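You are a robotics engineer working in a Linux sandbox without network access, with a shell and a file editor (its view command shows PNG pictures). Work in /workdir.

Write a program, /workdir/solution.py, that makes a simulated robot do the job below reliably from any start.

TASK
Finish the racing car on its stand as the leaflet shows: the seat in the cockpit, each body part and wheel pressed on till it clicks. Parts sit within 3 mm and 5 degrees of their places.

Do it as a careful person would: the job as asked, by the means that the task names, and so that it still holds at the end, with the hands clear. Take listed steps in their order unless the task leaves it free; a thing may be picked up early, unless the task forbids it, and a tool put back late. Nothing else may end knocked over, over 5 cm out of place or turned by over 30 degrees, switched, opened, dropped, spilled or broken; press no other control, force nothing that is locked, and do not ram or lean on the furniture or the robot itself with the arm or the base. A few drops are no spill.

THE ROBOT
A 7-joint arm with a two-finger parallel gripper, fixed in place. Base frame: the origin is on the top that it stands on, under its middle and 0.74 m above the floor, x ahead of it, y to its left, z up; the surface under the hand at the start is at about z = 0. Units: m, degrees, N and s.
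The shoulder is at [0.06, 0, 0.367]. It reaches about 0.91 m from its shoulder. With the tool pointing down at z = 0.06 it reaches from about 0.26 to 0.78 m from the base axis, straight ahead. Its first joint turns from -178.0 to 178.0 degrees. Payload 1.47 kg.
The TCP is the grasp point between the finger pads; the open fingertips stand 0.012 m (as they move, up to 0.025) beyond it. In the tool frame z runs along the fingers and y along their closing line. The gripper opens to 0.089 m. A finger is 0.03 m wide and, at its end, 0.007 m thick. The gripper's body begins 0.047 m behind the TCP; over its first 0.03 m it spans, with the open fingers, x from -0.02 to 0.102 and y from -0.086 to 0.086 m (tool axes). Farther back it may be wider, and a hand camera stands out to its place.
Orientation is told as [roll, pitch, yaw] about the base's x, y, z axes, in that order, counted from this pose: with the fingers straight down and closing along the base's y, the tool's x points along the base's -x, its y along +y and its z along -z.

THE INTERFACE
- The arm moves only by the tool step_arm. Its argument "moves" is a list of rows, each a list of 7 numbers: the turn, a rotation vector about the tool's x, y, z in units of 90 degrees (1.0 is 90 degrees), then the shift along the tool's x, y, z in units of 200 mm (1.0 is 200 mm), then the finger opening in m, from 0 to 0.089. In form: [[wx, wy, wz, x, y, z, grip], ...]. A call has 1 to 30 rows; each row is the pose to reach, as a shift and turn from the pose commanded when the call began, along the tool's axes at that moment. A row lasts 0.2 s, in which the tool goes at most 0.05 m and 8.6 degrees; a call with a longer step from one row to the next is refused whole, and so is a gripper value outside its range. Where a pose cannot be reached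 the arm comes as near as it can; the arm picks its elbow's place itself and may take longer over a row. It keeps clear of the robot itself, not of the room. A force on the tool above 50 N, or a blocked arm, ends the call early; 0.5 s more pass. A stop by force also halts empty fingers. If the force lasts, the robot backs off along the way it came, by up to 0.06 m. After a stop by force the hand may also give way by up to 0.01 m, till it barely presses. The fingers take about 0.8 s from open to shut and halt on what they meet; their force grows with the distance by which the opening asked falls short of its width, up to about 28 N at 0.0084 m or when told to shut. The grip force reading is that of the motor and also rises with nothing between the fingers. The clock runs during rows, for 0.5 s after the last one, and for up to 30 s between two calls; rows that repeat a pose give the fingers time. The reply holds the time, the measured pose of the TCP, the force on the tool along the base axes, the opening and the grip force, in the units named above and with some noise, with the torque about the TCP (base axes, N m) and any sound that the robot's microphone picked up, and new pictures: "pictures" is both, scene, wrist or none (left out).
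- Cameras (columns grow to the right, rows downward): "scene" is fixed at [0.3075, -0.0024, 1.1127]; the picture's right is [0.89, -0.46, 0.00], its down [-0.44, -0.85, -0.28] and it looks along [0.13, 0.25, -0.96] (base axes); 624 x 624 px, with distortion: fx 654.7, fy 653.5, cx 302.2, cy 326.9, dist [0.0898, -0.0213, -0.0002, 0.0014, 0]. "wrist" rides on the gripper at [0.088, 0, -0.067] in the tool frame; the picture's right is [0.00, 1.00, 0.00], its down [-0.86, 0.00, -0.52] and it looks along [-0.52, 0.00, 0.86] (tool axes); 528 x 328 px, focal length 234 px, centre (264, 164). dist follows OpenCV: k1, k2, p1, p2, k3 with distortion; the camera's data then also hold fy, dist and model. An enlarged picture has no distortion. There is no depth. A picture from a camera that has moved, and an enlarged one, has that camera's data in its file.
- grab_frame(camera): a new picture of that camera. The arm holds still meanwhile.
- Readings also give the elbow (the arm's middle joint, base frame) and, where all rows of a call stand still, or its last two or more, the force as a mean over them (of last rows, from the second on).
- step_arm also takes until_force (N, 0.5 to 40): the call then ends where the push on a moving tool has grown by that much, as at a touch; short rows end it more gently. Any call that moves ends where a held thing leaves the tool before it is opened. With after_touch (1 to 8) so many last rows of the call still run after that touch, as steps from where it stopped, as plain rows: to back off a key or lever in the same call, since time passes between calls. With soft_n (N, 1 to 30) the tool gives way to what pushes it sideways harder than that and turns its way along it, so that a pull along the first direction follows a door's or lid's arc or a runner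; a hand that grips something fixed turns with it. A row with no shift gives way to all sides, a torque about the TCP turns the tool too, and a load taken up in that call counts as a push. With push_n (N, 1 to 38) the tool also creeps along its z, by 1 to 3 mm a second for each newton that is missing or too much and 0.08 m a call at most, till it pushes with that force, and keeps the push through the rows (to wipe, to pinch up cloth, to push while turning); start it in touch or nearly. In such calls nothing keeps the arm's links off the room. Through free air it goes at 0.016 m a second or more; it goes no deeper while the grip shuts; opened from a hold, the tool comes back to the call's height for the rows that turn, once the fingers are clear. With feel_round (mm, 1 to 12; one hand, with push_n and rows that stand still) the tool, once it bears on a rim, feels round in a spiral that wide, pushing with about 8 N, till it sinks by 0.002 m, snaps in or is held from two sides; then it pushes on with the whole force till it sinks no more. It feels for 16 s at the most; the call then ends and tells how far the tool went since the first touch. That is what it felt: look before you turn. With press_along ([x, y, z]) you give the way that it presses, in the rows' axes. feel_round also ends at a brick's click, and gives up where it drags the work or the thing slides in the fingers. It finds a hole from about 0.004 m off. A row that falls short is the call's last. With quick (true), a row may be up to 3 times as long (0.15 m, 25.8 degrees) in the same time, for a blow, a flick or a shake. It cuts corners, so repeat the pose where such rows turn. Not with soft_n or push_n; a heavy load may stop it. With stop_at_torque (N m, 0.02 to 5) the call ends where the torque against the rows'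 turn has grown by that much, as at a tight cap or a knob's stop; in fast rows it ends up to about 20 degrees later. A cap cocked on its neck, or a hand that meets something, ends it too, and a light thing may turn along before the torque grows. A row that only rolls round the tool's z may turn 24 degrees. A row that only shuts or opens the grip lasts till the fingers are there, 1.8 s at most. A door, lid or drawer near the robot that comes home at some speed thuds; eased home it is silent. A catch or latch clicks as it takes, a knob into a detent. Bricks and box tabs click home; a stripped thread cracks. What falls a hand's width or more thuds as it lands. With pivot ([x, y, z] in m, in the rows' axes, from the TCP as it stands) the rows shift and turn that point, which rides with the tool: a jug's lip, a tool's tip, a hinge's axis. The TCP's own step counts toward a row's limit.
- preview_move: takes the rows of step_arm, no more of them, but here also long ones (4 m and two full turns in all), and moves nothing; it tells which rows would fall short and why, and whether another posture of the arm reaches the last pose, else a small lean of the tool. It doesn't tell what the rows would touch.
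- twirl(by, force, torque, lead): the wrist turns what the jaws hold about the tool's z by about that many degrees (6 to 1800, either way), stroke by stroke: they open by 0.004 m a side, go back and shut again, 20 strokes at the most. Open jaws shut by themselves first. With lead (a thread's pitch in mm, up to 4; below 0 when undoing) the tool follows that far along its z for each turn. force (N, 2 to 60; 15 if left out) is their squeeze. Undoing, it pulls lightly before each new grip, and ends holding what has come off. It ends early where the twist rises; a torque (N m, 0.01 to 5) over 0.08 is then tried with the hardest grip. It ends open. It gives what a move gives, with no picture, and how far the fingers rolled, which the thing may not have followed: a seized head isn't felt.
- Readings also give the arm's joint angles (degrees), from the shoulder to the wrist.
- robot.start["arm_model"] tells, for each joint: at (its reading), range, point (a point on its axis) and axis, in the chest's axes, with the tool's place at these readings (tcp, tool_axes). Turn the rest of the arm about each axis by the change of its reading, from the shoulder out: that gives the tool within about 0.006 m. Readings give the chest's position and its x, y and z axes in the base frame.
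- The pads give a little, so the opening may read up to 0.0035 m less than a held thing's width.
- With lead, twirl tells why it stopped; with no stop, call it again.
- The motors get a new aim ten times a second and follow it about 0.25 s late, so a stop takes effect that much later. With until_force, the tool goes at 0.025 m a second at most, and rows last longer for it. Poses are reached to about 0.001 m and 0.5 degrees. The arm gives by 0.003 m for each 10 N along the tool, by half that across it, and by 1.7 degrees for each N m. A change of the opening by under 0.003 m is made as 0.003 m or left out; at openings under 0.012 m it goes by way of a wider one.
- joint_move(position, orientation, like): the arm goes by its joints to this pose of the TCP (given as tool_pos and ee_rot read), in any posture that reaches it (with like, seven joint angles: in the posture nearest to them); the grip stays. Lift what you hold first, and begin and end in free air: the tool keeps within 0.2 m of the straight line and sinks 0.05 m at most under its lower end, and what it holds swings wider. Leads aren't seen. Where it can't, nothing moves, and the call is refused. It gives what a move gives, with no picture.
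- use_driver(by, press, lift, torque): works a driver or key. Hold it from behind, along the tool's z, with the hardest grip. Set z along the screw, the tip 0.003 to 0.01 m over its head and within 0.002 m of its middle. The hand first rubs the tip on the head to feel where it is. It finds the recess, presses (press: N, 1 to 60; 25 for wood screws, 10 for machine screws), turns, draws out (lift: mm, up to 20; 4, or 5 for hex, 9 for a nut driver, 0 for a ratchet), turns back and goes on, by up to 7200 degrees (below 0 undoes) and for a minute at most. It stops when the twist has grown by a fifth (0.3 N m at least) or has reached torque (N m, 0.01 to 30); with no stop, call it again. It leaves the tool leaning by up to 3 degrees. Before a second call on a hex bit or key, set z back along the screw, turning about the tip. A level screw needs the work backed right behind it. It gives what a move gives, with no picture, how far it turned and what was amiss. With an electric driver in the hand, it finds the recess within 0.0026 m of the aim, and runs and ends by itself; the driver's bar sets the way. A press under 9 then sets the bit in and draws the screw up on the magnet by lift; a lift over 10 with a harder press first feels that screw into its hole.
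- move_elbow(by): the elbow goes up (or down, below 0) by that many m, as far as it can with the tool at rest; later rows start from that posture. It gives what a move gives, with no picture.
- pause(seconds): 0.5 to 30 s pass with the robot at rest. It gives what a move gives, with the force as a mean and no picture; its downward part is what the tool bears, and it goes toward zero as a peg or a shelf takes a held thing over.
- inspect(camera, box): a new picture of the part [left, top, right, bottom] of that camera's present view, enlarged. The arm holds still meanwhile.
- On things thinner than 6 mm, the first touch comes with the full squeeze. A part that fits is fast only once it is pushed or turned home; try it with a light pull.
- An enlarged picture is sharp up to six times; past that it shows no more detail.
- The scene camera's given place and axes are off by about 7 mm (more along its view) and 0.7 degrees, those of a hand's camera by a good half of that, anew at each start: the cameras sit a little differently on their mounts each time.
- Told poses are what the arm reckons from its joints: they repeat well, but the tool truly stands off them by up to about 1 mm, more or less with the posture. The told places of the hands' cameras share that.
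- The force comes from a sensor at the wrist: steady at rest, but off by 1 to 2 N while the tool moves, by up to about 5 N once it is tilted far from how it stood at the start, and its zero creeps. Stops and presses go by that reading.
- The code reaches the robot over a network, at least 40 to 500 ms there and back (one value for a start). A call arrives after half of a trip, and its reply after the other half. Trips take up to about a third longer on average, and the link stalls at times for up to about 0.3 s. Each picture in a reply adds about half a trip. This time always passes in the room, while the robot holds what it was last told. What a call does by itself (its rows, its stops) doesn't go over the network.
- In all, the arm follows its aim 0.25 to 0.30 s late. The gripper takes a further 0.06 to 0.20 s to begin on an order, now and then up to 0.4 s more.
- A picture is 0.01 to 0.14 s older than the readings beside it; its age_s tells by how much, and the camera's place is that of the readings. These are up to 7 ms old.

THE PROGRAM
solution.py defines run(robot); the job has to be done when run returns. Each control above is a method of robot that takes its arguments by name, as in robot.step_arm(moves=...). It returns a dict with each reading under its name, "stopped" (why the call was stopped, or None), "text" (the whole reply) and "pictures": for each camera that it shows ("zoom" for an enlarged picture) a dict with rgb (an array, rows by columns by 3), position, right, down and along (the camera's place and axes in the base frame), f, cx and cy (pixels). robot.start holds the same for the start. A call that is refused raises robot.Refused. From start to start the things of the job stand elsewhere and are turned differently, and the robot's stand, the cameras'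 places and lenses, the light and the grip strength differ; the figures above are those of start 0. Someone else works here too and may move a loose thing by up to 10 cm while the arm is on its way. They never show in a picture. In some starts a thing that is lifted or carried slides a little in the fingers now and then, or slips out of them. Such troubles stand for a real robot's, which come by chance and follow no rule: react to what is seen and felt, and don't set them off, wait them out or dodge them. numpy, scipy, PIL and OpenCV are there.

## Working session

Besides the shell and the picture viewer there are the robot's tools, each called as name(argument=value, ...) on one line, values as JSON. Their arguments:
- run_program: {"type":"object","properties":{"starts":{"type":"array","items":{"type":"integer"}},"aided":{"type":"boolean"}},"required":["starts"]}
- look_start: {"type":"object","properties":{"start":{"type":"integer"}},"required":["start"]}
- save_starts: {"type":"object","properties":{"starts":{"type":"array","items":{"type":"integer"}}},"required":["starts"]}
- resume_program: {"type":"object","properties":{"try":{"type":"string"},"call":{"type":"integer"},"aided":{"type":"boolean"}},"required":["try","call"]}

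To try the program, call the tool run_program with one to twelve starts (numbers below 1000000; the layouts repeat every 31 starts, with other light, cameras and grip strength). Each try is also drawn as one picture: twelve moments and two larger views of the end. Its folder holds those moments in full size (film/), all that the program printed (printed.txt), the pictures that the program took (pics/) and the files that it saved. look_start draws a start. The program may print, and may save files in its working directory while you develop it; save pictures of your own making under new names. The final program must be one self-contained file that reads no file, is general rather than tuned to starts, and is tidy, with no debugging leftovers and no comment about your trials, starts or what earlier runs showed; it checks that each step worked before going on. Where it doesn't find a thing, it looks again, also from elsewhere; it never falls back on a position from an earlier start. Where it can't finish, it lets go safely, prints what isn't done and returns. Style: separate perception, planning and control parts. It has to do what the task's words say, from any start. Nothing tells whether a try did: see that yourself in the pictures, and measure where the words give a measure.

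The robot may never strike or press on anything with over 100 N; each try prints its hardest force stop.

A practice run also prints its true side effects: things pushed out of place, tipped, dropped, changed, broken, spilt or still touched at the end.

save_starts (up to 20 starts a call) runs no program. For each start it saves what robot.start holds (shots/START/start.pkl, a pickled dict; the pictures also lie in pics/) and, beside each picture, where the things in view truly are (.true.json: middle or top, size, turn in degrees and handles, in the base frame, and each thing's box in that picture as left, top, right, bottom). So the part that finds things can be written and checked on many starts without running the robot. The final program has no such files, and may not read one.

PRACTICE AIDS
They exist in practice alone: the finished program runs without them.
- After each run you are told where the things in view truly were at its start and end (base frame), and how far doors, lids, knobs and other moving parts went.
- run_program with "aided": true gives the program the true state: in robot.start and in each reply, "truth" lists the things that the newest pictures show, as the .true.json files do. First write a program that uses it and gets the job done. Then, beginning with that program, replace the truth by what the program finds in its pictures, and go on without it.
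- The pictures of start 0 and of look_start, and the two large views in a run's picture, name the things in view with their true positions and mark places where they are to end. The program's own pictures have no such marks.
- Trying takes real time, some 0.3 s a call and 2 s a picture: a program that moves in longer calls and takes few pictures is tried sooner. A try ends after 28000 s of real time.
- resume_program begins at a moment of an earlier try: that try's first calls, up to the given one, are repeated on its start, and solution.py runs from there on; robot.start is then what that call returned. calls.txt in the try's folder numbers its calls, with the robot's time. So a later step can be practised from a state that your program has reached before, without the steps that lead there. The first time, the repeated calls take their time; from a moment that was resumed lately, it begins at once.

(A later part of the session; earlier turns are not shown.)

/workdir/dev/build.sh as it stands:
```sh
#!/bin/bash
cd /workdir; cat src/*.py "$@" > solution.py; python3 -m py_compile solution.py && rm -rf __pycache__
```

```bash
cd /workdir; cat src/30_edges.py src/40_search.py
```

```text
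# ======================================================================
# Perception: colours, outlines and fitting a shape to pictures
# ======================================================================

TINTS = {
    "wood": (0.00, 0.00, 0.00),
    "white": (0.15, -0.12, 0.19),
    "teal": (-0.25, -0.85, 0.20),
    "yellow": (-0.25, 0.15, -0.80),
    "red": (-1.10, 0.74, 0.00),
    "dark": (-1.00, -0.10, 0.19),
    "brown": (-0.86, 0.05, 0.08),
    "steel": (-0.12, -0.08, 0.14),
    "gold": (-0.70, 0.25, -0.45),
}
TINT_SPREAD = np.array([0.45, 0.10, 0.10])
# Upright teal faces mirror the wood and keep only so small a part of their tint.
TEAL_GAIN = 3.0
STUFFS = list(TINTS)
TINT_TABLE = np.array([TINTS[stuff] for stuff in STUFFS])


def tints_of(rgb):
    """Brightness, redness and blueness on a log scale, counted from those of the table's wood."""
    red, green, blue = np.moveaxis(np.log(cv2.GaussianBlur(rgb, (0, 0), 0.7) + 15.0), -1, 0)
    colours = np.stack([green, red - green, blue - green], -1)
    wooden = (red - blue > 0.31) & (red - blue < 0.8) & (green > 4.6)
    wood = np.median(colours[wooden], 0) if wooden.mean() > 0.03 else (5.2, 0.15, -0.28)
    return (colours - wood).astype(np.float32)


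class View:
    """A picture with its camera. The mount is the camera's true pose in its told pose."""

    def __init__(self, picture, mount=np.eye(4)):
        self.rgb = picture["rgb"].astype(np.float32)
        self.f, self.centre = picture["f"], np.array([picture["cx"], picture["cy"]])
        self.size = np.array(self.rgb.shape[1::-1])
        axes = np.column_stack([picture["right"], picture["down"], picture["along"]])
        left, _, right = np.linalg.svd(axes)
        self.told = pose(left @ right, picture["position"])
        self.camera = self.told @ mount
        self.tints = tints_of(self.rgb)

    def pixels(self, seen):
        """Where points in the camera's axes fall in the picture."""
        return seen[..., :2] / np.maximum(seen[..., 2:], 1e-3) * self.f + self.centre

    def project(self, points):
        return self.pixels(carry(inverse(self.camera), points))

    def grain(self, point):
        """The width of a pixel at a point."""
        return max(carry(inverse(self.camera), point)[2], 0.02) / self.f

    def rays(self, pixels):
        """Directions through pixels, in the camera's axes, with a depth of one."""
        return np.c_[(pixels - self.centre) / self.f, np.ones(len(pixels))]

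    def onto_level(self, pixels, height):
        rays = self.rays(pixels) @ self.camera[:3, :3].T
        runs = (height - self.camera[2, 3]) / np.minimum(rays[:, 2:], -1e-3)
        return self.camera[:3, 3] + rays * runs

    def overlooks(self, point):
        """Whether a point is seen from well above, rather than across the things before it."""
        return unit(self.camera[:3, 3] - point)[2] > 0.55

    def holds(self, pixels, margin=0):
        return ((pixels > margin) & (pixels < self.size - margin)).all(-1)

    def sample(self, layer, pixels):
        grid = (pixels - 0.5).astype(np.float32)
        return cv2.remap(layer, grid[..., 0], grid[..., 1], cv2.INTER_LINEAR, borderMode=cv2.BORDER_REPLICATE)


def first_hits(rays, bodies):
    """Depth, stuff and body number of what each camera ray meets first; bodies are (solids, pose in the camera)."""
    depth, stuff, owner = np.full(len(rays), np.inf), np.zeros(len(rays), int), np.full(len(rays), -1)
    units = rays / np.linalg.norm(rays, axis=1, keepdims=True)
    for number, (solids, seen) in enumerate(bodies):
        eye, local = inverse(seen)[:3, 3], rays @ seen[:3, :3]
        middles = carry(seen, [solid.middle for solid in solids])
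        misses = (middles ** 2).sum(1)[:, None] - (middles @ units.T).clip(0) ** 2
        for solid, miss in zip(solids, misses):
            near = np.flatnonzero(miss < solid.radius ** 2)
            if len(near):
                runs = solid.hit(eye, local[near])
                first = runs < depth[near]
                chosen = near[first]
                depth[chosen], stuff[chosen], owner[chosen] = runs[first], STUFFS.index(solid.stuff), number
    return depth, stuff, owner


class Outline:
    """Points on the visible borders between a shape's stuffs and what lies beside them."""

    def __init__(self, view, solids, seen, others, spacing):
        points, normals, stuffs = [np.zeros((0, 3))], [np.zeros((0, 2))], []
        for solid in solids:
            ahead = carry(seen, solid.points)
            if solid.plain or ahead[:, 2].min() < 0.01:
                continue
            flat = view.pixels(ahead)
            ring = cv2.convexHull(flat.astype(np.float32), returnPoints=False).ravel()
            follow = np.roll(ring, -1)
            sides = flat[follow] - flat[ring]
            lengths = np.linalg.norm(sides, axis=1) + 1e-9
            ends = np.cumsum(lengths)
            stops = np.arange(spacing / 2, ends[-1], spacing)
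            side = np.searchsorted(ends, stops)
            share = 1 - (ends[side] - stops) / lengths[side]
            first, second = solid.points[ring[side]], solid.points[follow[side]]
            points.append(first + share[:, None] * (second - first))
            normals.append(sides[side, ::-1] * [1, -1] / lengths[side, None])
            stuffs += [STUFFS.index(solid.stuff)] * len(side)
        self.points, self.normals = np.concatenate(points), np.concatenate(normals)
        self.inner = self.outer = np.array(stuffs, int)
        self.pixels = view.pixels(carry(seen, self.points))
        self.keep(view.holds(self.pixels, 3))
        rays = view.rays(np.r_[self.pixels - self.normals, self.pixels + 2 * self.normals])
        depth, stuff, owner = (part.reshape(2, -1) for part in first_hits(rays, [(solids, seen)] + others))
        own_depth = carry(seen, self.points)[:, 2]
        self.outer = stuff[1]
        self.keep((owner[0] == 0) & (stuff[0] == self.inner) & (stuff[1] != self.inner)
                  & (depth[1] > own_depth - 3 * MM - 4 * own_depth / view.f))

    def keep(self, chosen):
        for name in ("points", "normals", "pixels", "inner", "outer"):
            setattr(self, name, getattr(self, name)[chosen])

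    def match(self, view, reach):
        """Looks across the outline for the change of stuff; sets each point's offset (px) and strength."""
        self.offsets = self.strengths = np.zeros(len(self.points))
        if not len(self.points):
            return self
        reach = int(math.ceil(reach))
        span = int(np.clip(reach // 3, 3, 8))
        steps = np.arange(-reach - span, reach + span) + 0.5
        lines = self.pixels[:, None] + self.normals[:, None] * steps[:, None]
        along = self.normals[:, None, ::-1] * [1, -1]
        tints, rgb = (sum(view.sample(layer, lines + k * along) for k in (-1.2, 0, 1.2)) / 3
                      for layer in (view.tints, view.rgb))
        change = TINT_TABLE[self.inner] - TINT_TABLE[self.outer]
        weights = change / TINT_SPREAD ** 2
        weights /= (weights * change).sum(1, keepdims=True)
        weights[self.inner == STUFFS.index("teal")] *= TEAL_GAIN
        inside = ((tints - TINT_TABLE[self.outer][:, None]) * weights[:, None]).sum(2).clip(-0.3, 1.2)
        sums = np.c_[np.zeros(len(inside)), np.cumsum(inside, 1)]
        at = np.arange(span, span + 2 * reach + 1)
        falls = sum((2 * sums[:, at] - sums[:, at - k] - sums[:, at + k]) / k for k in (2, span)) / 2
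        best = (falls * (1 - 0.4 * np.linspace(-1, 1, len(at)) ** 2)).argmax(1)
        rows = np.arange(len(best))
        window = rgb[rows[:, None], at[best][:, None] + np.arange(-3, 3)]
        slopes = (np.diff(window, axis=1) * (window[:, -1:] - window[:, :1])).sum(2).clip(1e-6) ** 2
        self.offsets = best - reach + slopes @ np.arange(-2, 3) / slopes.sum(1)
        self.strengths = (falls[rows, best] / 0.6).clip(0, 1) * view.holds(lines[rows, at[best]], 3)
        return self


def adjust(solids, views, place, others, spreads, reaches):
    """Finds the numbers for which place(numbers, view) lays the shape on its edges in every view.

    The spreads tell how far each number may be from zero, the reaches how far (m) each round looks for
    edges. Also returns the share of the outline that lies on an edge, and how uncertain each number is."""
    numbers, probes = np.zeros(len(spreads)), np.eye(len(spreads)) * 1e-6
    prior = np.diag(1 / np.square(spreads))
    for reach in reaches:
        slopes, misses, weights, slack = [], [], [], []
        for view in views:
            seen = place(numbers, view)
            grain = max(seen[2, 3], 0.02) / view.f
            spacing = np.clip(max(1.5 * MM, reach / 2) / grain, 2.5, 14)
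            outline = Outline(view, solids, seen, others(numbers, view), spacing).match(view, max(2.5, reach / grain))
            moved = np.array([view.pixels(carry(place(numbers + probe, view), outline.points)) for probe in probes])
            slopes.append(((moved - outline.pixels) * outline.normals).sum(2).T * grain / 1e-6)
            misses.append(outline.offsets * grain)
            weights.append(outline.strengths ** 2)
            slack.append(np.full(len(outline.points), max(0.3 * MM, 0.5 * grain, reach / 5)))
        slopes, misses, weights, slack = map(np.concatenate, (slopes, misses, weights, slack))
        step = np.zeros(len(spreads))
        for softness in (4, 3, 2, 1, 1, 1):
            trust = weights / (1 + ((misses - slopes @ step) / (softness * slack)) ** 2) / (2 * slack) ** 2
            firmness = slopes.T @ (slopes * trust[:, None]) + prior
            step = np.linalg.solve(firmness, slopes.T @ (trust * misses) - prior @ numbers)
        numbers = numbers + step
    on_edge = (weights > 0.12) & (np.abs(misses - slopes @ step) < 2 * slack)
    return numbers, on_edge.sum() / max(len(on_edge), 15), np.sqrt(np.diag(np.linalg.inv(firmness)))


def fit(body, views, others, spreads, reaches, frame=np.eye(4)):
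    """Moves a body onto its edges. The six spreads hold for shifts and turns along the frame's axes."""
    hinge = pose(frame[:3, :3], body.middle)

    def placed(numbers):
        return hinge @ nudge(numbers) @ inverse(hinge) @ body.pose

    near = {view: [(other.solids, inverse(view.camera) @ other.pose) for other in others] for view in views}
    numbers, support, _ = adjust(body.solids, views, lambda numbers, view: inverse(view.camera) @ placed(numbers),
                                 lambda _, view: near[view], spreads, reaches)
    return body.at(placed(numbers)), support


# ======================================================================
# Perception: finding things by their colours
# ======================================================================

# Rows: the stuff expected. Columns: the stuff seen (wood, white, teal, yellow, red, dark).
AGREEMENT = np.array([[0.0, -0.4, -0.7, -0.7, -0.7, -0.4],
                      [-0.5, 1.0, -1.0, -1.0, -1.0, 0.0],
                      [-1.0, -0.2, 1.0, -1.0, -1.0, 0.1],
                      [-0.6, -1.0, -1.0, 1.0, -1.0, -0.3],
                      [-0.3, -1.0, -1.0, -1.0, 1.0, 0.1],
                      [-0.7, 0.0, -0.7, -0.5, -0.5, 1.0],
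                      [0.0, 0.0, -1.0, -1.0, -0.5, 0.3],
                      [0.0, 0.3, -1.0, -1.0, -1.0, 0.3],
                      [0.3, 0.0, -1.0, 1.0, 0.6, 0.4]], np.float32)
UNPAINTED = 255


def ramp(values, low, high):
    return ((values - low) / (high - low)).clip(0, 1)


def colour_shares(view):
    """For each pixel, how much it looks like wood, white, teal, yellow, red and dark stuff; blue is none of them."""
    brightness, redness, blueness = np.moveaxis(view.tints, -1, 0)
    greyness = blueness - redness
    wooden = ((np.abs(greyness - 0.05) < 0.17) & (brightness > -0.3)).astype(np.float32)
    window = (int(0.08 * view.f / max(view.camera[2, 3], 0.1)) + 1,) * 2
    glare = cv2.blur(greyness * wooden, window) / (cv2.blur(wooden, window) + 0.05)
    teal, red = ramp(-redness, 0.25, 0.45), ramp(redness, 0.3, 0.5)
    yellow = ramp(-blueness, 0.25, 0.45) * (1 - red) * (1 - teal)
    plain = 1 - teal - red - yellow
    grey, dim = ramp(greyness - glare.clip(0), 0.08, 0.19), ramp(-brightness, 0.2, 0.55)
    white, dark = plain * grey * (1 - dim), plain * np.maximum(grey * dim, ramp(-brightness, 0.8, 1.2))
    return np.dstack([plain - white - dark, white, teal, yellow, red, dark]) * ramp(-blueness, -0.55, -0.42)[..., None]


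def silhouettes(view, body):
    """Outline in the picture and stuff of each of a body's solids, the farthest first."""
    into_view = inverse(view.camera)
    ahead = [(carry(into_view, points), solid) for points, solid in zip(body.points, body.solids)]
    ahead.sort(key=lambda piece: -np.linalg.norm(piece[0].mean(0)))
    return [(cv2.convexHull(view.pixels(points * [1, 1, 0] + points.clip(0.02) * EZ).astype(np.float32))[:, 0],
             STUFFS.index(solid.stuff)) for points, solid in ahead if points[:, 2].max() > 0.03]


def paint(canvas, shapes):
    for outline, stuff in shapes:
        cv2.fillConvexPoly(canvas, ((outline - 0.5) * 8).round().astype(np.int32), stuff, shift=3)
    return canvas


def grown(mask, pixels):
    side = 2 * max(1, round(pixels)) + 1
    return cv2.dilate(mask.astype(np.uint8), cv2.getStructuringElement(cv2.MORPH_ELLIPSE, (side, side))) > 0


class Evidence:
    """What a view shows beside the bodies that are already accounted for."""

    def __init__(self, view, known):
        self.view, self.shares = view, colour_shares(view)
        self.open = np.ones(view.size[::-1], bool)
        for body in known:
            self.open &= self.unexplained(body)

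    def area_of(self, body, stuff=None):
        """The pixels that a body, or its pieces of one stuff, may cover."""
        shapes = [(ring, 1) for ring, kind in silhouettes(self.view, body) if stuff in (None, STUFFS[kind])]
        return grown(paint(np.zeros(self.open.shape, np.uint8), shapes), min(1 + 1.5 * MM / self.view.grain(body.middle), 6))

    def showing(self, stuff):
        return self.shares[..., STUFFS.index(stuff)] > 0.6

    def unexplained(self, body):
        """The pixels beside a body, and those before it with a bright colour that it doesn't have there."""
        strange = [self.showing(stuff) & ~self.area_of(body, stuff) for stuff in ("white", "teal", "yellow")
                   if not all(solid.plain for solid in body.solids)]
        return np.any([~self.area_of(body), *strange], axis=0)

    def patches(self, stuffs, height, least, most):
        """Middle and width (m) of each patch of these stuffs whose area (square mm) lies in the range."""
        mask = (self.shares[..., [STUFFS.index(stuff) for stuff in stuffs]].sum(2) > 0.6) & self.open
        _, _, boxes, middles = cv2.connectedComponentsWithStats(mask.astype(np.uint8))
        found = []
        for box, spot in zip(boxes[1:], self.view.onto_level(middles[1:] + 0.5, height)):
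            grain = self.view.grain(spot)
            if least < box[4] * (grain / MM) ** 2 < most:
                found.append((spot, max(box[2:4]) * grain))
        return found

    def colour_round(self, body, stuff):
        """The area (square mm) that shows a stuff within a body's outline, and that close beside it."""
        grain, within = self.view.grain(body.middle), self.area_of(body)
        beside = (cv2.distanceTransform((~within).astype(np.uint8), cv2.DIST_L2, 3) < 0.012 / grain) & ~within
        return [(self.showing(stuff) & area).sum() * (grain / MM) ** 2 for area in (within, beside)]

    def judge(self, bodies, slack):
        """Slides each body by up to the slack (m) to where the colours agree with it best.

        Gives for each the area (square mm) that speaks for it, that area's share of what should show, and the body."""
        view, grain = self.view, self.view.grain(bodies[0].middle)
        cell = max(1, int(1.3 * MM / grain))
        free, rim = round(slack / grain / cell), 2 + round(3 * MM / grain / cell)
        drawn = [silhouettes(view, body) for body in bodies]
        if not all(drawn):
            return []
        spread = np.concatenate([outline for shapes in drawn for outline, _ in shapes]).clip(-view.size, 2 * view.size)
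        corner = np.floor(spread.min(0)).astype(int) - rim * cell
        size = (np.ptp(spread, axis=0) / cell).astype(int) + 2 * rim + 2
        crop = np.c_[np.eye(2), free * cell - corner]
        layers = np.dstack([self.shares, np.ones(self.open.shape, np.float32)]) * self.open[..., None]
        layers = cv2.warpAffine(layers, crop, tuple((size + 2 * free) * cell), flags=cv2.INTER_NEAREST)
        layers = layers.reshape(-1, cell, size[0] + 2 * free, cell, 7).mean((1, 3))
        speaks = np.moveaxis(layers[..., :6] @ AGREEMENT.T, -1, 0).copy()
        verdicts = []
        for body, shapes in zip(bodies, drawn):
            stuffs = paint(np.full(size[::-1], UNPAINTED, np.uint8), [((ring - corner) / cell, k) for ring, k in shapes])
            inside = stuffs != UNPAINTED
            stuffs[grown(inside, rim) & ~grown(inside, 1)] = 0
            scores = sum(cv2.matchTemplate(speaks[k], (stuffs == k).astype(np.float32), cv2.TM_CCORR)
                         for k in {0} | {k for _, k in shapes})
            _, score, _, (column, row) = cv2.minMaxLoc(scores)
            shown = layers[row:row + size[1], column:column + size[0], 6][inside].sum()
            pixel = view.project(body.middle)[None] + (np.array([column, row]) - free) * cell
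            slid = shift(view.onto_level(pixel, body.middle[2])[0] - body.middle) @ body.pose
            verdicts.append((score * (grain * cell / MM) ** 2, score / max(shown, 0.35 * inside.sum(), 1), body.at(slid)))
        return sorted(verdicts, key=lambda verdict: -verdict[0])


def leeway(body):
    """How far a part on the table may be from a first guess: three shifts and three turns."""
    if not lies_flat(body):
        return 15 * MM, 15 * MM, 15 * MM, 0.3, 0.3, 0.3
    if not is_upright(body):
        return 15 * MM, 15 * MM, 1 * MM, 0.06, 0.06, 0.3
    return 15 * MM, 15 * MM, (1.2 if is_wheel(body) else 0.4) * MM, 0.004, 0.004, 0.3


def turned_about(body, spot, anchor, step):
    """The body at every so many degrees, with its anchor point over the spot."""
    return [body.at(shift(*spot[:2], 0) @ turn(EZ, angle) @ shift(*-anchor[:2], 0) @ body.pose)
            for angle in range(0, 360, step)]


def find_chassis(view, known):
    """The bare chassis, found from the teal cockpit in its dark frame, or None."""
    evidence, bare = Evidence(view, known), Body("chassis", CHASSIS)
    cockpit = np.array([0, -16.7, 50]) * MM
    guesses = [verdict for spot, _ in evidence.patches(["teal"], cockpit[2], 600, 3500) if within_reach(spot, 0.85)
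               for verdict in evidence.judge(turned_about(bare, spot, cockpit, 6), 12 * MM)[:1]]
    for area, share, body in sorted(guesses, key=lambda verdict: -verdict[0])[:3]:
        if area > 3000 and share > 0.3:
            body, support = fit(body, [view], known, (0.02, 0.02, 3 * MM, 0.01, 0.01, 0.1), (0.010, 0.006, 0.003))
            if support > 0.5:
                return body
    return None


def within_reach(spot, radius):
    return np.hypot(spot[0], spot[1]) < radius


def find_leaflet(views, hands, car):
    """The leaflet that stands behind the car: paper above its foot, wood before and beside it."""
    foot, rise, steps = np.linspace(-0.2, 0.2, 21), np.linspace(0.01, 0.06, 8), (2 * MM, 7 * MM)
    paper = [(x, 0.532 * z, z) for x in foot for z in (*steps, 0.02)]
    paper += [(side * (0.21 - step), 0.532 * z, z) for side in (-1, 1) for step in steps for z in rise]
    wood = [(x, -y, 0) for x in foot for y in (*steps, 0.02)]
    wood += [(side * (0.21 + step), 0.532 * z, z) for side in (-1, 1) for step in steps for z in rise]
    signs = np.r_[np.ones(len(paper)), -np.ones(len(wood))]
    layers = []
    for view, holder in zip(views, hands):
        evidence = Evidence(view, [car, holder, ROBOT_STAND])
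        layer = (evidence.shares[..., 1] - evidence.shares[..., 0]) * evidence.open
        layers.append(np.pad(layer[1:-1, 1:-1], 1))
    best = car.pose @ shift(0, 0.19, 0)
    for across, along, step, angles in ((0.3, 0.11, 0.006, np.arange(-14, 15, 2)), (0.01, 0.01, MM, np.arange(-2, 2.1, 0.4))):
        offsets = np.array(list(itertools.product(np.arange(-across, across, step), np.arange(-along, along, step), [0.0])))
        found = []
        for angle in angles:
            points = carry(best, carry(turn(EZ, angle), paper + wood) + offsets[:, None])
            scores = sum(view.sample(layer, view.project(points)) @ signs for view, layer in zip(views, layers))
            found.append((scores.max(), best @ shift(offsets[scores.argmax()]) @ turn(EZ, angle)))
        score, best = max(found, key=lambda entry: entry[0])
    return Body("leaflet", LEAFLET, best) if score > 0.3 * len(signs) else None


def facing_right(wheel, view):
    """The wheel, turned about if the view shows that its gold hub is on the other side."""
    eye = carry(inverse(wheel.pose), view.camera[:3, 3])
    hub = wheel.solids[-1].points * [np.sign(eye[0]), 1, 1]
    pixels = view.project(carry(wheel.pose, [hub * [1, k, k] for k in np.linspace(0.3, 0.9, 7)]))
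    if abs(eye[0] - hub[0, 0]) < 0.25 * np.linalg.norm(eye) or not view.holds(pixels).all():
        return wheel
    _, redness, blueness = np.moveaxis(view.sample(view.tints, pixels), -1, 0)
    golden = (redness - blueness > 0.2).mean() > 0.25
    return wheel if golden == (eye[0] > 0) else wheel.at(wheel.pose @ turn(EZ, 180))


def could_lie(body, flat, known):
    """Whether a part on the table is clear of the other things, or one that isn't is propped on them."""
    gap = body.gap(known, 0.01)
    return body.low[2] > -4 * MM and (gap > -3 * MM if flat else -8 * MM < gap < 6 * MM)


def landed(body, view, known):
    """The body brought down along the line of sight till it meets one of the other things; None if it meets none."""
    rise = (view.camera[:3, 3] - body.middle) / (view.camera[2, 3] - body.middle[2])
    sinking = (body.at(shift((height - body.low[2]) * rise) @ body.pose) for height in np.arange(0.09, 0.005, -0.003))
    return next((lower for lower in sinking if lower.gap(known, 0) < 0), None)


def distinct(bodies, count):
    """The first so many bodies, leaving out those that are turned much like one before."""
    chosen = []
    for body in bodies:
        if len(chosen) < count and not any(other.name == body.name and apart(other.pose, body.pose)[1] < 40 for other in chosen):
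            chosen.append(body)
    return chosen


def recognise(view, spot, width, candidates, known):
    """Which of the candidate bodies lies at a patch, fitted to the view, and its outline's support; None if none does."""
    evidence, verdicts = Evidence(view, known), []
    for body in candidates:
        reach = max(width, np.linalg.norm((body.high - body.low)[:2])) / 2
        over = view.onto_level(view.project(spot)[None], body.middle[2])[0]
        verdicts += evidence.judge(turned_about(body, over, body.middle, 15), min(reach, 0.06))
    guesses = [body for _, share, body in sorted(verdicts, key=lambda verdict: -verdict[0]) if share > 0.15]
    solid = [other for other in known if other.name != "hand"]
    finalists = (distinct(filter(lies_flat, guesses), 8)
                 + distinct((body for body in guesses if body.low[2] < 0.02 and not lies_flat(body)), 6)
                 + [landed(body, view, solid) for body in distinct((body for body in guesses if body.low[2] > 0.02), 6)])
    verdicts = []
    for guess in filter(None, finalists):
        flat = lies_flat(guess)
        reaches = (0.007, 0.004, 0.002, 0.001) if flat else (0.010, 0.007, 0.005, 0.003, 0.002, 0.001)
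        body, support = fit(guess, [view], known, leeway(guess), reaches)
        weight = (1 + support + 0.1 * flat) / view.grain(body.middle) ** 2
        verdicts += [(area * weight, body, support) for area, share, _ in evidence.judge([body], 0)
                     if share > 0.4 and support > 0.4 and could_lie(body, flat, known)]
    if not verdicts:
        return None, 0.0
    _, best, support = max(verdicts, key=lambda verdict: verdict[0])
    return facing_right(best, view) if is_wheel(best) else best, support
```

```bash
cd /workdir; cp -r src dev/src_v5b; dev/build.sh dev/hooks.py; cd dev; time timeout 500 python3 t_plan.py 2>&1 | tail -40; cat hooks.py | head -120
```

```text
0 seat:(0,-1,-12,0,-6,0); cone:(1,-1,12,0,-9,0) stage; right front wheel:(5,1,0,0,0,0); left front wheel:(1,1,0,0,0,0); left rear wheel:(1,1,0,0,0,0) [3.1s]
1 spoiler:(0,-1,12,0,0,0); right front wheel:(1,-1,0,0,0,0); left front wheel:(1,1,0,0,0,0); right rear wheel:(0,-1,0,0,-3,0) [1.5s]
2 seat:(0,1,-12,0,-6,0); pod:(4,1,0,9,0,0) draw20 stage; right front wheel:(5,1,0,0,0,0); left front wheel:(1,1,0,0,3,0) [2.1s]
3 cowl:(0,1,-24,0,0,0); aerofoil:(0,-1,-12,0,0,0) draw5; cone:(0,1,12,0,0,0); right front wheel:(5,1,0,0,0,0); left front wheel:(1,1,0,0,3,0) [1.8s]
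4 seat:(0,1,0,0,-6,0); pod: draw25; cowl:(0,-1,0,9,0,0) stage; right front wheel:(1,-1,0,0,0,0); left front wheel:(1,1,0,0,0,0); right rear wheel:(0,-1,0,0,-3,0) [1.9s]
5 aerofoil: draw20; spoiler:(0,1,12,0,0,0); right front wheel:(5,1,0,0,0,0); left front wheel:(1,1,0,0,3,0); left rear wheel:(1,1,0,0,0,0) [1.7s]
6 seat:(3,-1,12,0,0,0) stage; pod:(0,1,-12,0,0,0); aerofoil:(0,-1,-12,0,0,0); cone:(0,1,-12,0,0,0); spoiler:(0,1,12,0,0,0); right front wheel:(1,-1,0,0,3,0); left front wheel:(1,1,0,0,0,0) [2.1s]
7 pod:(0,1,-12,0,0,0); cowl:(0,1,-12,0,0,0); aerofoil:(0,-1,-12,0,0,0); spoiler:(0,1,12,0,0,0); right front wheel:(5,1,0,0,0,0); left front wheel:(1,1,0,0,0,0); left rear wheel:(1,1,0,0,0,0) [1.8s]
8 pod:(2,-1,0,0,0,0) stage; pod:(2,-1,-12,0,0,0) stage; cowl:(0,1,-12,0,0,0); right front wheel:(1,-1,0,0,3,0); left front wheel:(1,1,0,0,0,0) [2.1s]
9 seat:(0,1,12,0,6,0); cowl: draw15; aerofoil:(0,-1,-12,0,0,0); spoiler:(0,1,12,0,0,0); right front wheel:(1,-1,0,0,0,0); right rear wheel:(0,-1,0,0,-3,0) [1.7s]
10 pod:(2,-1,12,0,0,0) stage; pod:(4,1,-12,0,0,0) stage; spoiler:(0,-1,-12,0,0,0); right front wheel:(5,1,0,0,0,0); left front wheel:(1,1,0,0,0,0); left rear wheel:(1,1,0,0,-3,0) [2.1s]
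11 seat:(0,1,36,0,6,0); cowl:(0,1,-12,0,0,0); aerofoil:(0,1,-12,0,0,0) draw15; spoiler:(0,1,12,0,0,0); right front wheel:(1,-1,0,0,0,0); left front wheel:(1,1,0,0,0,0); right rear wheel:(0,-1,0,0,-3,0) [2.3s]
12 cowl:(2,1,-12,0,0,0) draw5 stage; aerofoil: draw10; cone:(0,1,-12,0,0,0); spoiler:(0,1,12,0,0,0); right front wheel:(5,1,0,0,0,0); left front wheel:(1,1,0,0,0,0); left rear wheel:(1,1,0,0,0,0) [1.9s]
13 pod:(2,1,0,0,0,0) stage; cowl:(0,-1,-12,0,0,0); aerofoil:(1,-1,-12,-9,0,0) stage; cone:(3,1,-36,-9,-14,20) stage; spoiler:(0,1,12,0,0,0); left front wheel:(1,1,0,0,3,0); left rear wheel:(1,1,0,0,0,0) [7.3s]
14 cowl:(0,-1,-12,0,0,0); right front wheel:(5,1,0,0,0,0); left front wheel:(1,1,0,0,0,0); left rear wheel:(1,1,0,0,0,0) [1.6s]
15 cowl:(1,-1,-12,9,0,0) stage; aerofoil:(0,-1,-12,0,0,0); spoiler:(0,-1,-12,0,0,0); right front wheel:(5,1,0,0,0,0); left front wheel:(0,1,-12,0,-3,0); left rear wheel:(1,1,0,0,0,0) [2.8s]
16 pod:(2,1,0,27,0,0) draw10 stage; cone:(0,-1,-12,0,0,0); spoiler:(0,-1,-12,0,0,0); right front wheel:(1,-1,0,0,0,0); left front wheel:(1,1,0,0,0,0); left rear wheel:(1,1,0,0,0,0) [2.4s]
17 pod:(0,1,-12,0,0,0); aerofoil:(1,-1,0,0,-9,0) draw10 stage; spoiler:(0,-1,-12,0,0,0); right front wheel:(5,1,0,0,0,0); left front wheel:(1,1,0,0,3,0); left rear wheel:(1,1,0,0,0,0) [2.6s]
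18 pod:(4,1,0,0,0,0) stage; pod:(4,1,0,0,0,0) stage; aerofoil:(0,-1,-12,0,0,0); spoiler:(0,1,12,0,0,0); right front wheel:(5,1,0,0,0,0); left front wheel:(1,1,0,0,0,0); left rear wheel:(1,1,0,0,0,0) [2.2s]
19 right side pod: BLOCKER spoiler True; aerofoil: draw15; cone:(0,-1,-24,0,0,0); spoiler:(0,1,12,0,0,0); right front wheel:(1,-1,0,0,0,0); left front wheel:(1,1,0,0,0,0); right rear wheel:(0,-1,0,0,-3,0) [4.7s]
20 cowl:(0,1,-12,0,0,0); spoiler:(0,-1,24,0,0,0); right front wheel:(1,-1,0,0,0,0); left front wheel:(1,1,0,0,0,0); right rear wheel:(1,-1,0,0,0,0) [1.9s]
21 pod:(0,-1,-12,0,0,0); pod:(3,-1,0,0,0,0) stage; aerofoil:(0,1,-12,0,0,0); spoiler:(0,1,12,0,0,0); right front wheel:(1,-1,0,0,0,0); left front wheel:(1,1,0,0,0,0); right rear wheel:(0,-1,0,0,-3,0) [1.9s]
22 cowl:(3,1,-12,0,0,0) draw5 stage; aerofoil:(1,1,-12,0,0,0) stage; right front wheel:(5,1,0,0,0,0); left front wheel:(1,-1,0,0,-3,0); left rear wheel:(1,1,0,0,0,0) [2.6s]
23 seat:(0,-1,-12,0,-6,0); pod:(4,1,-24,-9,-9,0) stage; aerofoil:(0,-1,-12,0,0,0); cone:(0,-1,-12,0,0,0); right front wheel:(5,1,0,0,0,0); left front wheel:(0,1,-12,0,-3,0); left rear wheel:(1,1,0,18,0,0) [3.4s]
24 pod:(0,1,-12,0,0,0); cowl:(0,1,-24,0,0,0) draw15; right front wheel:(5,1,0,0,0,0); left front wheel:(1,1,0,0,3,0) [1.7s]
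25 spoiler:(0,1,12,0,0,0); right front wheel:(1,-1,0,0,0,0); left front wheel:(1,1,0,0,0,0); right rear wheel:(0,-1,0,0,-3,0) [1.6s]
26 aerofoil:(0,-1,-12,0,0,0); right front wheel:(1,-1,0,0,0,0); left front wheel:(1,1,0,0,0,0); right rear wheel:(1,-1,0,0,0,0); left rear wheel:(0,1,0,0,3,0) [1.7s]
27 seat:(0,1,0,0,6,0); pod:(3,-1,0,0,0,0) stage; cowl:(0,-1,-12,0,0,0); aerofoil:(0,-1,-12,0,0,0); spoiler:(0,-1,-12,0,0,0); right front wheel:(5,1,0,0,0,0); left front wheel:(1,1,0,0,3,0); left rear wheel:(1,1,0,0,0,0) [2.0s]
28 seat:(0,1,0,0,-6,0); pod:(3,-1,-24,9,0,0) stage; aerofoil:(1,1,-12,0,0,0) stage; right front wheel:(5,1,0,0,0,0); left front wheel:(1,1,0,0,3,0); left rear wheel:(1,1,0,0,0,0) [2.6s]
29 seat:(0,1,0,0,-6,0); pod:(0,-1,-12,0,0,0) stage; cowl:(0,1,-12,0,0,0); cone:(4,-1,0,0,0,0) draw15 stage; right front wheel:(5,1,0,0,0,0); left front wheel:(1,1,0,0,3,0); left rear wheel:(1,1,0,0,0,0) [2.6s]
30 cowl:(0,-1,-24,0,0,0); spoiler:(0,1,12,0,0,0); right front wheel:(5,1,0,0,0,0); left front wheel:(1,1,0,0,0,0); left rear wheel:(1,1,0,0,0,0) [1.8s]


# ---- development hooks
np.set_printoptions(precision=2,suppress=True,linewidth=200)
_B=[]; _N=[0]; _LOG=open('log.txt','w') if __name__!='lib' else None
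def log(*a):
    print(*a,file=_LOG,flush=True)
def six(T): return np.r_[T[:3,3]*1000,np.degrees(rotation_vector(T))].round(2)
def _overlay(view,bodies,others,tag):
    im=view.rgb.astype(np.uint8).copy()
    for b in bodies:
        o=Outline(view,b.solids,inverse(view.camera)@b.pose,[(c.solids,inverse(view.camera)@c.pose) for c in list(bodies)+list(others) if c is not b],6)
        for p in o.pixels: cv2.circle(im,tuple(int(v*16) for v in p-0.5),12,(255,0,255),-1,8,4)
    _N[0]+=1; cv2.putText(im,f'{_N[0]} {tag}',(4,14),0,0.45,(0,0,255)); cv2.imwrite(f'o{_N[0]:03d}.jpg',im[...,::-1]); return _N[0]
import pickle
_DUMP=open('fits.pkl','wb')
def _plain(b): return (b.name,[(s.stuff,s.points.astype(np.float32),s.plain) for s in b.solids] if b.name not in SHAPES else None,b.pose)
def _dump(who,view,bodies,others,*rest):
    pickle.dump((who,_N[0]+1,cv2.imencode('.jpg',view.rgb.astype(np.uint8),[cv2.IMWRITE_JPEG_QUALITY,98,cv2.IMWRITE_JPEG_SAMPLING_FACTOR,cv2.IMWRITE_JPEG_SAMPLING_FACTOR_444])[1].tobytes(),view.f,view.centre,view.told,view.camera,[_plain(b) for b in bodies if b],[_plain(b) for b in others],rest),_DUMP); _DUMP.flush()
_fit=fit
def fit(body,views,others,spreads,reaches,frame=np.eye(4)):
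    import sys
    b,s=_fit(body,views,others,spreads,reaches,frame); who=sys._getframe(1).f_code.co_name
    if who=='<genexpr>': return b,s
    if who=='fit_load':
        who='load_in'
        if spreads is SLID: return b,s
    if who in('refine','load_in','part_on_car'): _dump(who,views[0],[body,b],others,spreads,reaches,frame)
    if who not in('recognise','find_chassis'):
        h=pose(frame[:3,:3],body.middle); n=_overlay(views[0],[b],others,f'{who} {body.name} {s:.2f}') if who!='car_seen_in' else 0
        log(f'   fit#{n} {who} {body.name} sup {s:.2f} moved',six(inverse(h)@b.pose@inverse(body.pose)@h))
    return b,s
_rec=recognise
def recognise(view,spot,width,resting,known):
    b,sp=_rec(view,spot,width,resting,known); _dump('recognise',view,[b],known,spot,width,[_plain(r) for r in resting]); n=_overlay(view,[b] if b else [],known,f'recognise {b and b.name}')
    log(f'   rec#{n}',spot.round(3).tolist(),b and (b.name,b.pose[:3,3].round(4).tolist(),round(heading(b.pose),1),round(float(b.pose[2,2]),2),round(float(sp),2))); return b,sp
def _wrap(cls,name,after):
    f=getattr(cls,name)
    def g(self,*a,**k):
        try: r=f(self,*a,**k)
        except Trouble as t: log('  !',name,t); raise
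        after(self,r,*a,**k); return r
    setattr(cls,name,g)
class _Count:
    def __init__(s,r): s._r=r; s.n=0; s.start=r.start; s.Refused=r.Refused; s.t=0
    def __getattr__(s,k):
        f=getattr(s._r,k)
        def g(**a):
            s.n+=1
            try: r=f(**a)
            except s.Refused as e: log('   refused',k,e); raise
            s.t=r.get('t',s.t); txt=s.txt=r['text']
            if k=='preview_move' and 'fall short' in txt: log('   preview',txt[:200])
            if r.get('stopped') or any(w in txt for w in('heard',)) or a.get('until_force',0)>8 or 'push_n' in a:
                log(f'   call {s.n} {k}',{q:v for q,v in a.items() if q!='moves'},(r.get('stopped') or '').replace('the force on the tool changed by as much as was asked','FORCE').split('; the commanded')[0],'|',' / '.join(l for l in txt.split('\n') if not l.startswith(('joint','elbow','chest','ee_rot','t:','tool_pos','stopped','moment','finger'))))
            return r
        return g
_wrap(Lookout,'calibrate',lambda s,r,v: log('calibrate',r,six(s.mount),six(s.car.pose)))
_wrap(Planner,'pick',lambda s,r,part,*a,**k: k.get('direct') is not None or log('  pick',part.name,r and (r.grip.key[4:],round(r.opening,4),r.draw.round(3).tolist(),r.grip.firm)))
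_wrap(Builder,'travel',lambda s,r,g: log(f'  travel -> {to_polar(g)} j {s.arm.joints.round().tolist()} call {_B[0].n}'))
_wrap(Builder,'finish',lambda s,r,w: log(f'== {w.title} {r} call {_B[0].n} t {_B[0].t}'))
_wrap(Lookout,'part_on_car',lambda s,r,w: log('  on car',r[1],r[0] and six(inverse(s.car.pose@w.pose)@r[0].pose)))
_wrap(Lookout,'refine',lambda s,r,p: log('  refine',p.name,r and six(r.pose)))
_wrap(Builder,'get_bearings',lambda s,r: log('leaflet centre',six(s.eyes.leaflet.pose@shift(0,0.0965,0))))
_wrap(Lookout,'load_in',lambda s,r,v,l: r is l or log('  slid',r and six(r.pose@inverse(l.pose)),r and _overlay(v,[r.at(s.tool_in(v)@r.pose)],s.known(v),'slid')))
_wrap(Arm,'raise_elbow',lambda s,r: log('  elbow',s.joints.round().tolist(),six(inverse(s.aim)@s.tool),_B[0].txt.split('\n')[0][:100]))
_wrap(Arm,'push',lambda s,r,d,f,*a: log('  push',f,r,(s.tool[:3,3]*1000).round(1)))
_wrap(Arm,'feel',lambda s,r,d,f: log('  feel',f,(s.tool[:3,3]*1000).round(1)))
_wrap(Arm,'swing',lambda s,r,g,a: log('  swing',r,s.joints.round().tolist()))
_wrap(Builder,'set_down',lambda s,r: log('  set down'))
_wrap(Builder,'search',lambda s,r: log('  searched; missing',s.eyes.missing()))
_wrap(Lookout,'is_gone',lambda s,r,b,v: r and log('  forgot',b.name,_overlay(v,[b],[],'forgot')))
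_fr=facing_right
def facing_right(wheel,view):
    r=_fr(wheel,view); eye = carry(inverse(wheel.pose), view.camera[:3, 3])
    hub = wheel.solids[-1].points * [np.sign(eye[0]), 1, 1]
    pixels = view.project(carry(wheel.pose, [hub * [1, k, k] for k in np.linspace(0.3, 0.9, 7)]))
    _, redness, blueness = np.moveaxis(view.sample(view.tints, pixels), -1, 0)
    log(f'   facing eye {eye[0]/np.linalg.norm(eye):.2f} gold {(redness - blueness > 0.2).mean():.2f} flipped',r is not wheel); return r

_wrap(Arm,'follow',lambda s,r,poses,**k: r or s.stopped or log('  ~ follow short',six(inverse(poses[-1])@s.tool),_B[0].txt.replace('\n',' / ')))
_print=print
def print(*a,**k):
    if 'file' not in k: _print('>>',*a,file=_LOG,flush=True)
    if 'file' in k or ':' in str(a[0]): _print(*a,**k)
_run=run
def run(robot):
    _B.append(_Count(robot)); _run(_B[0])
real	1m14.288s
user	1m14.563s
sys	0m0.254s
```

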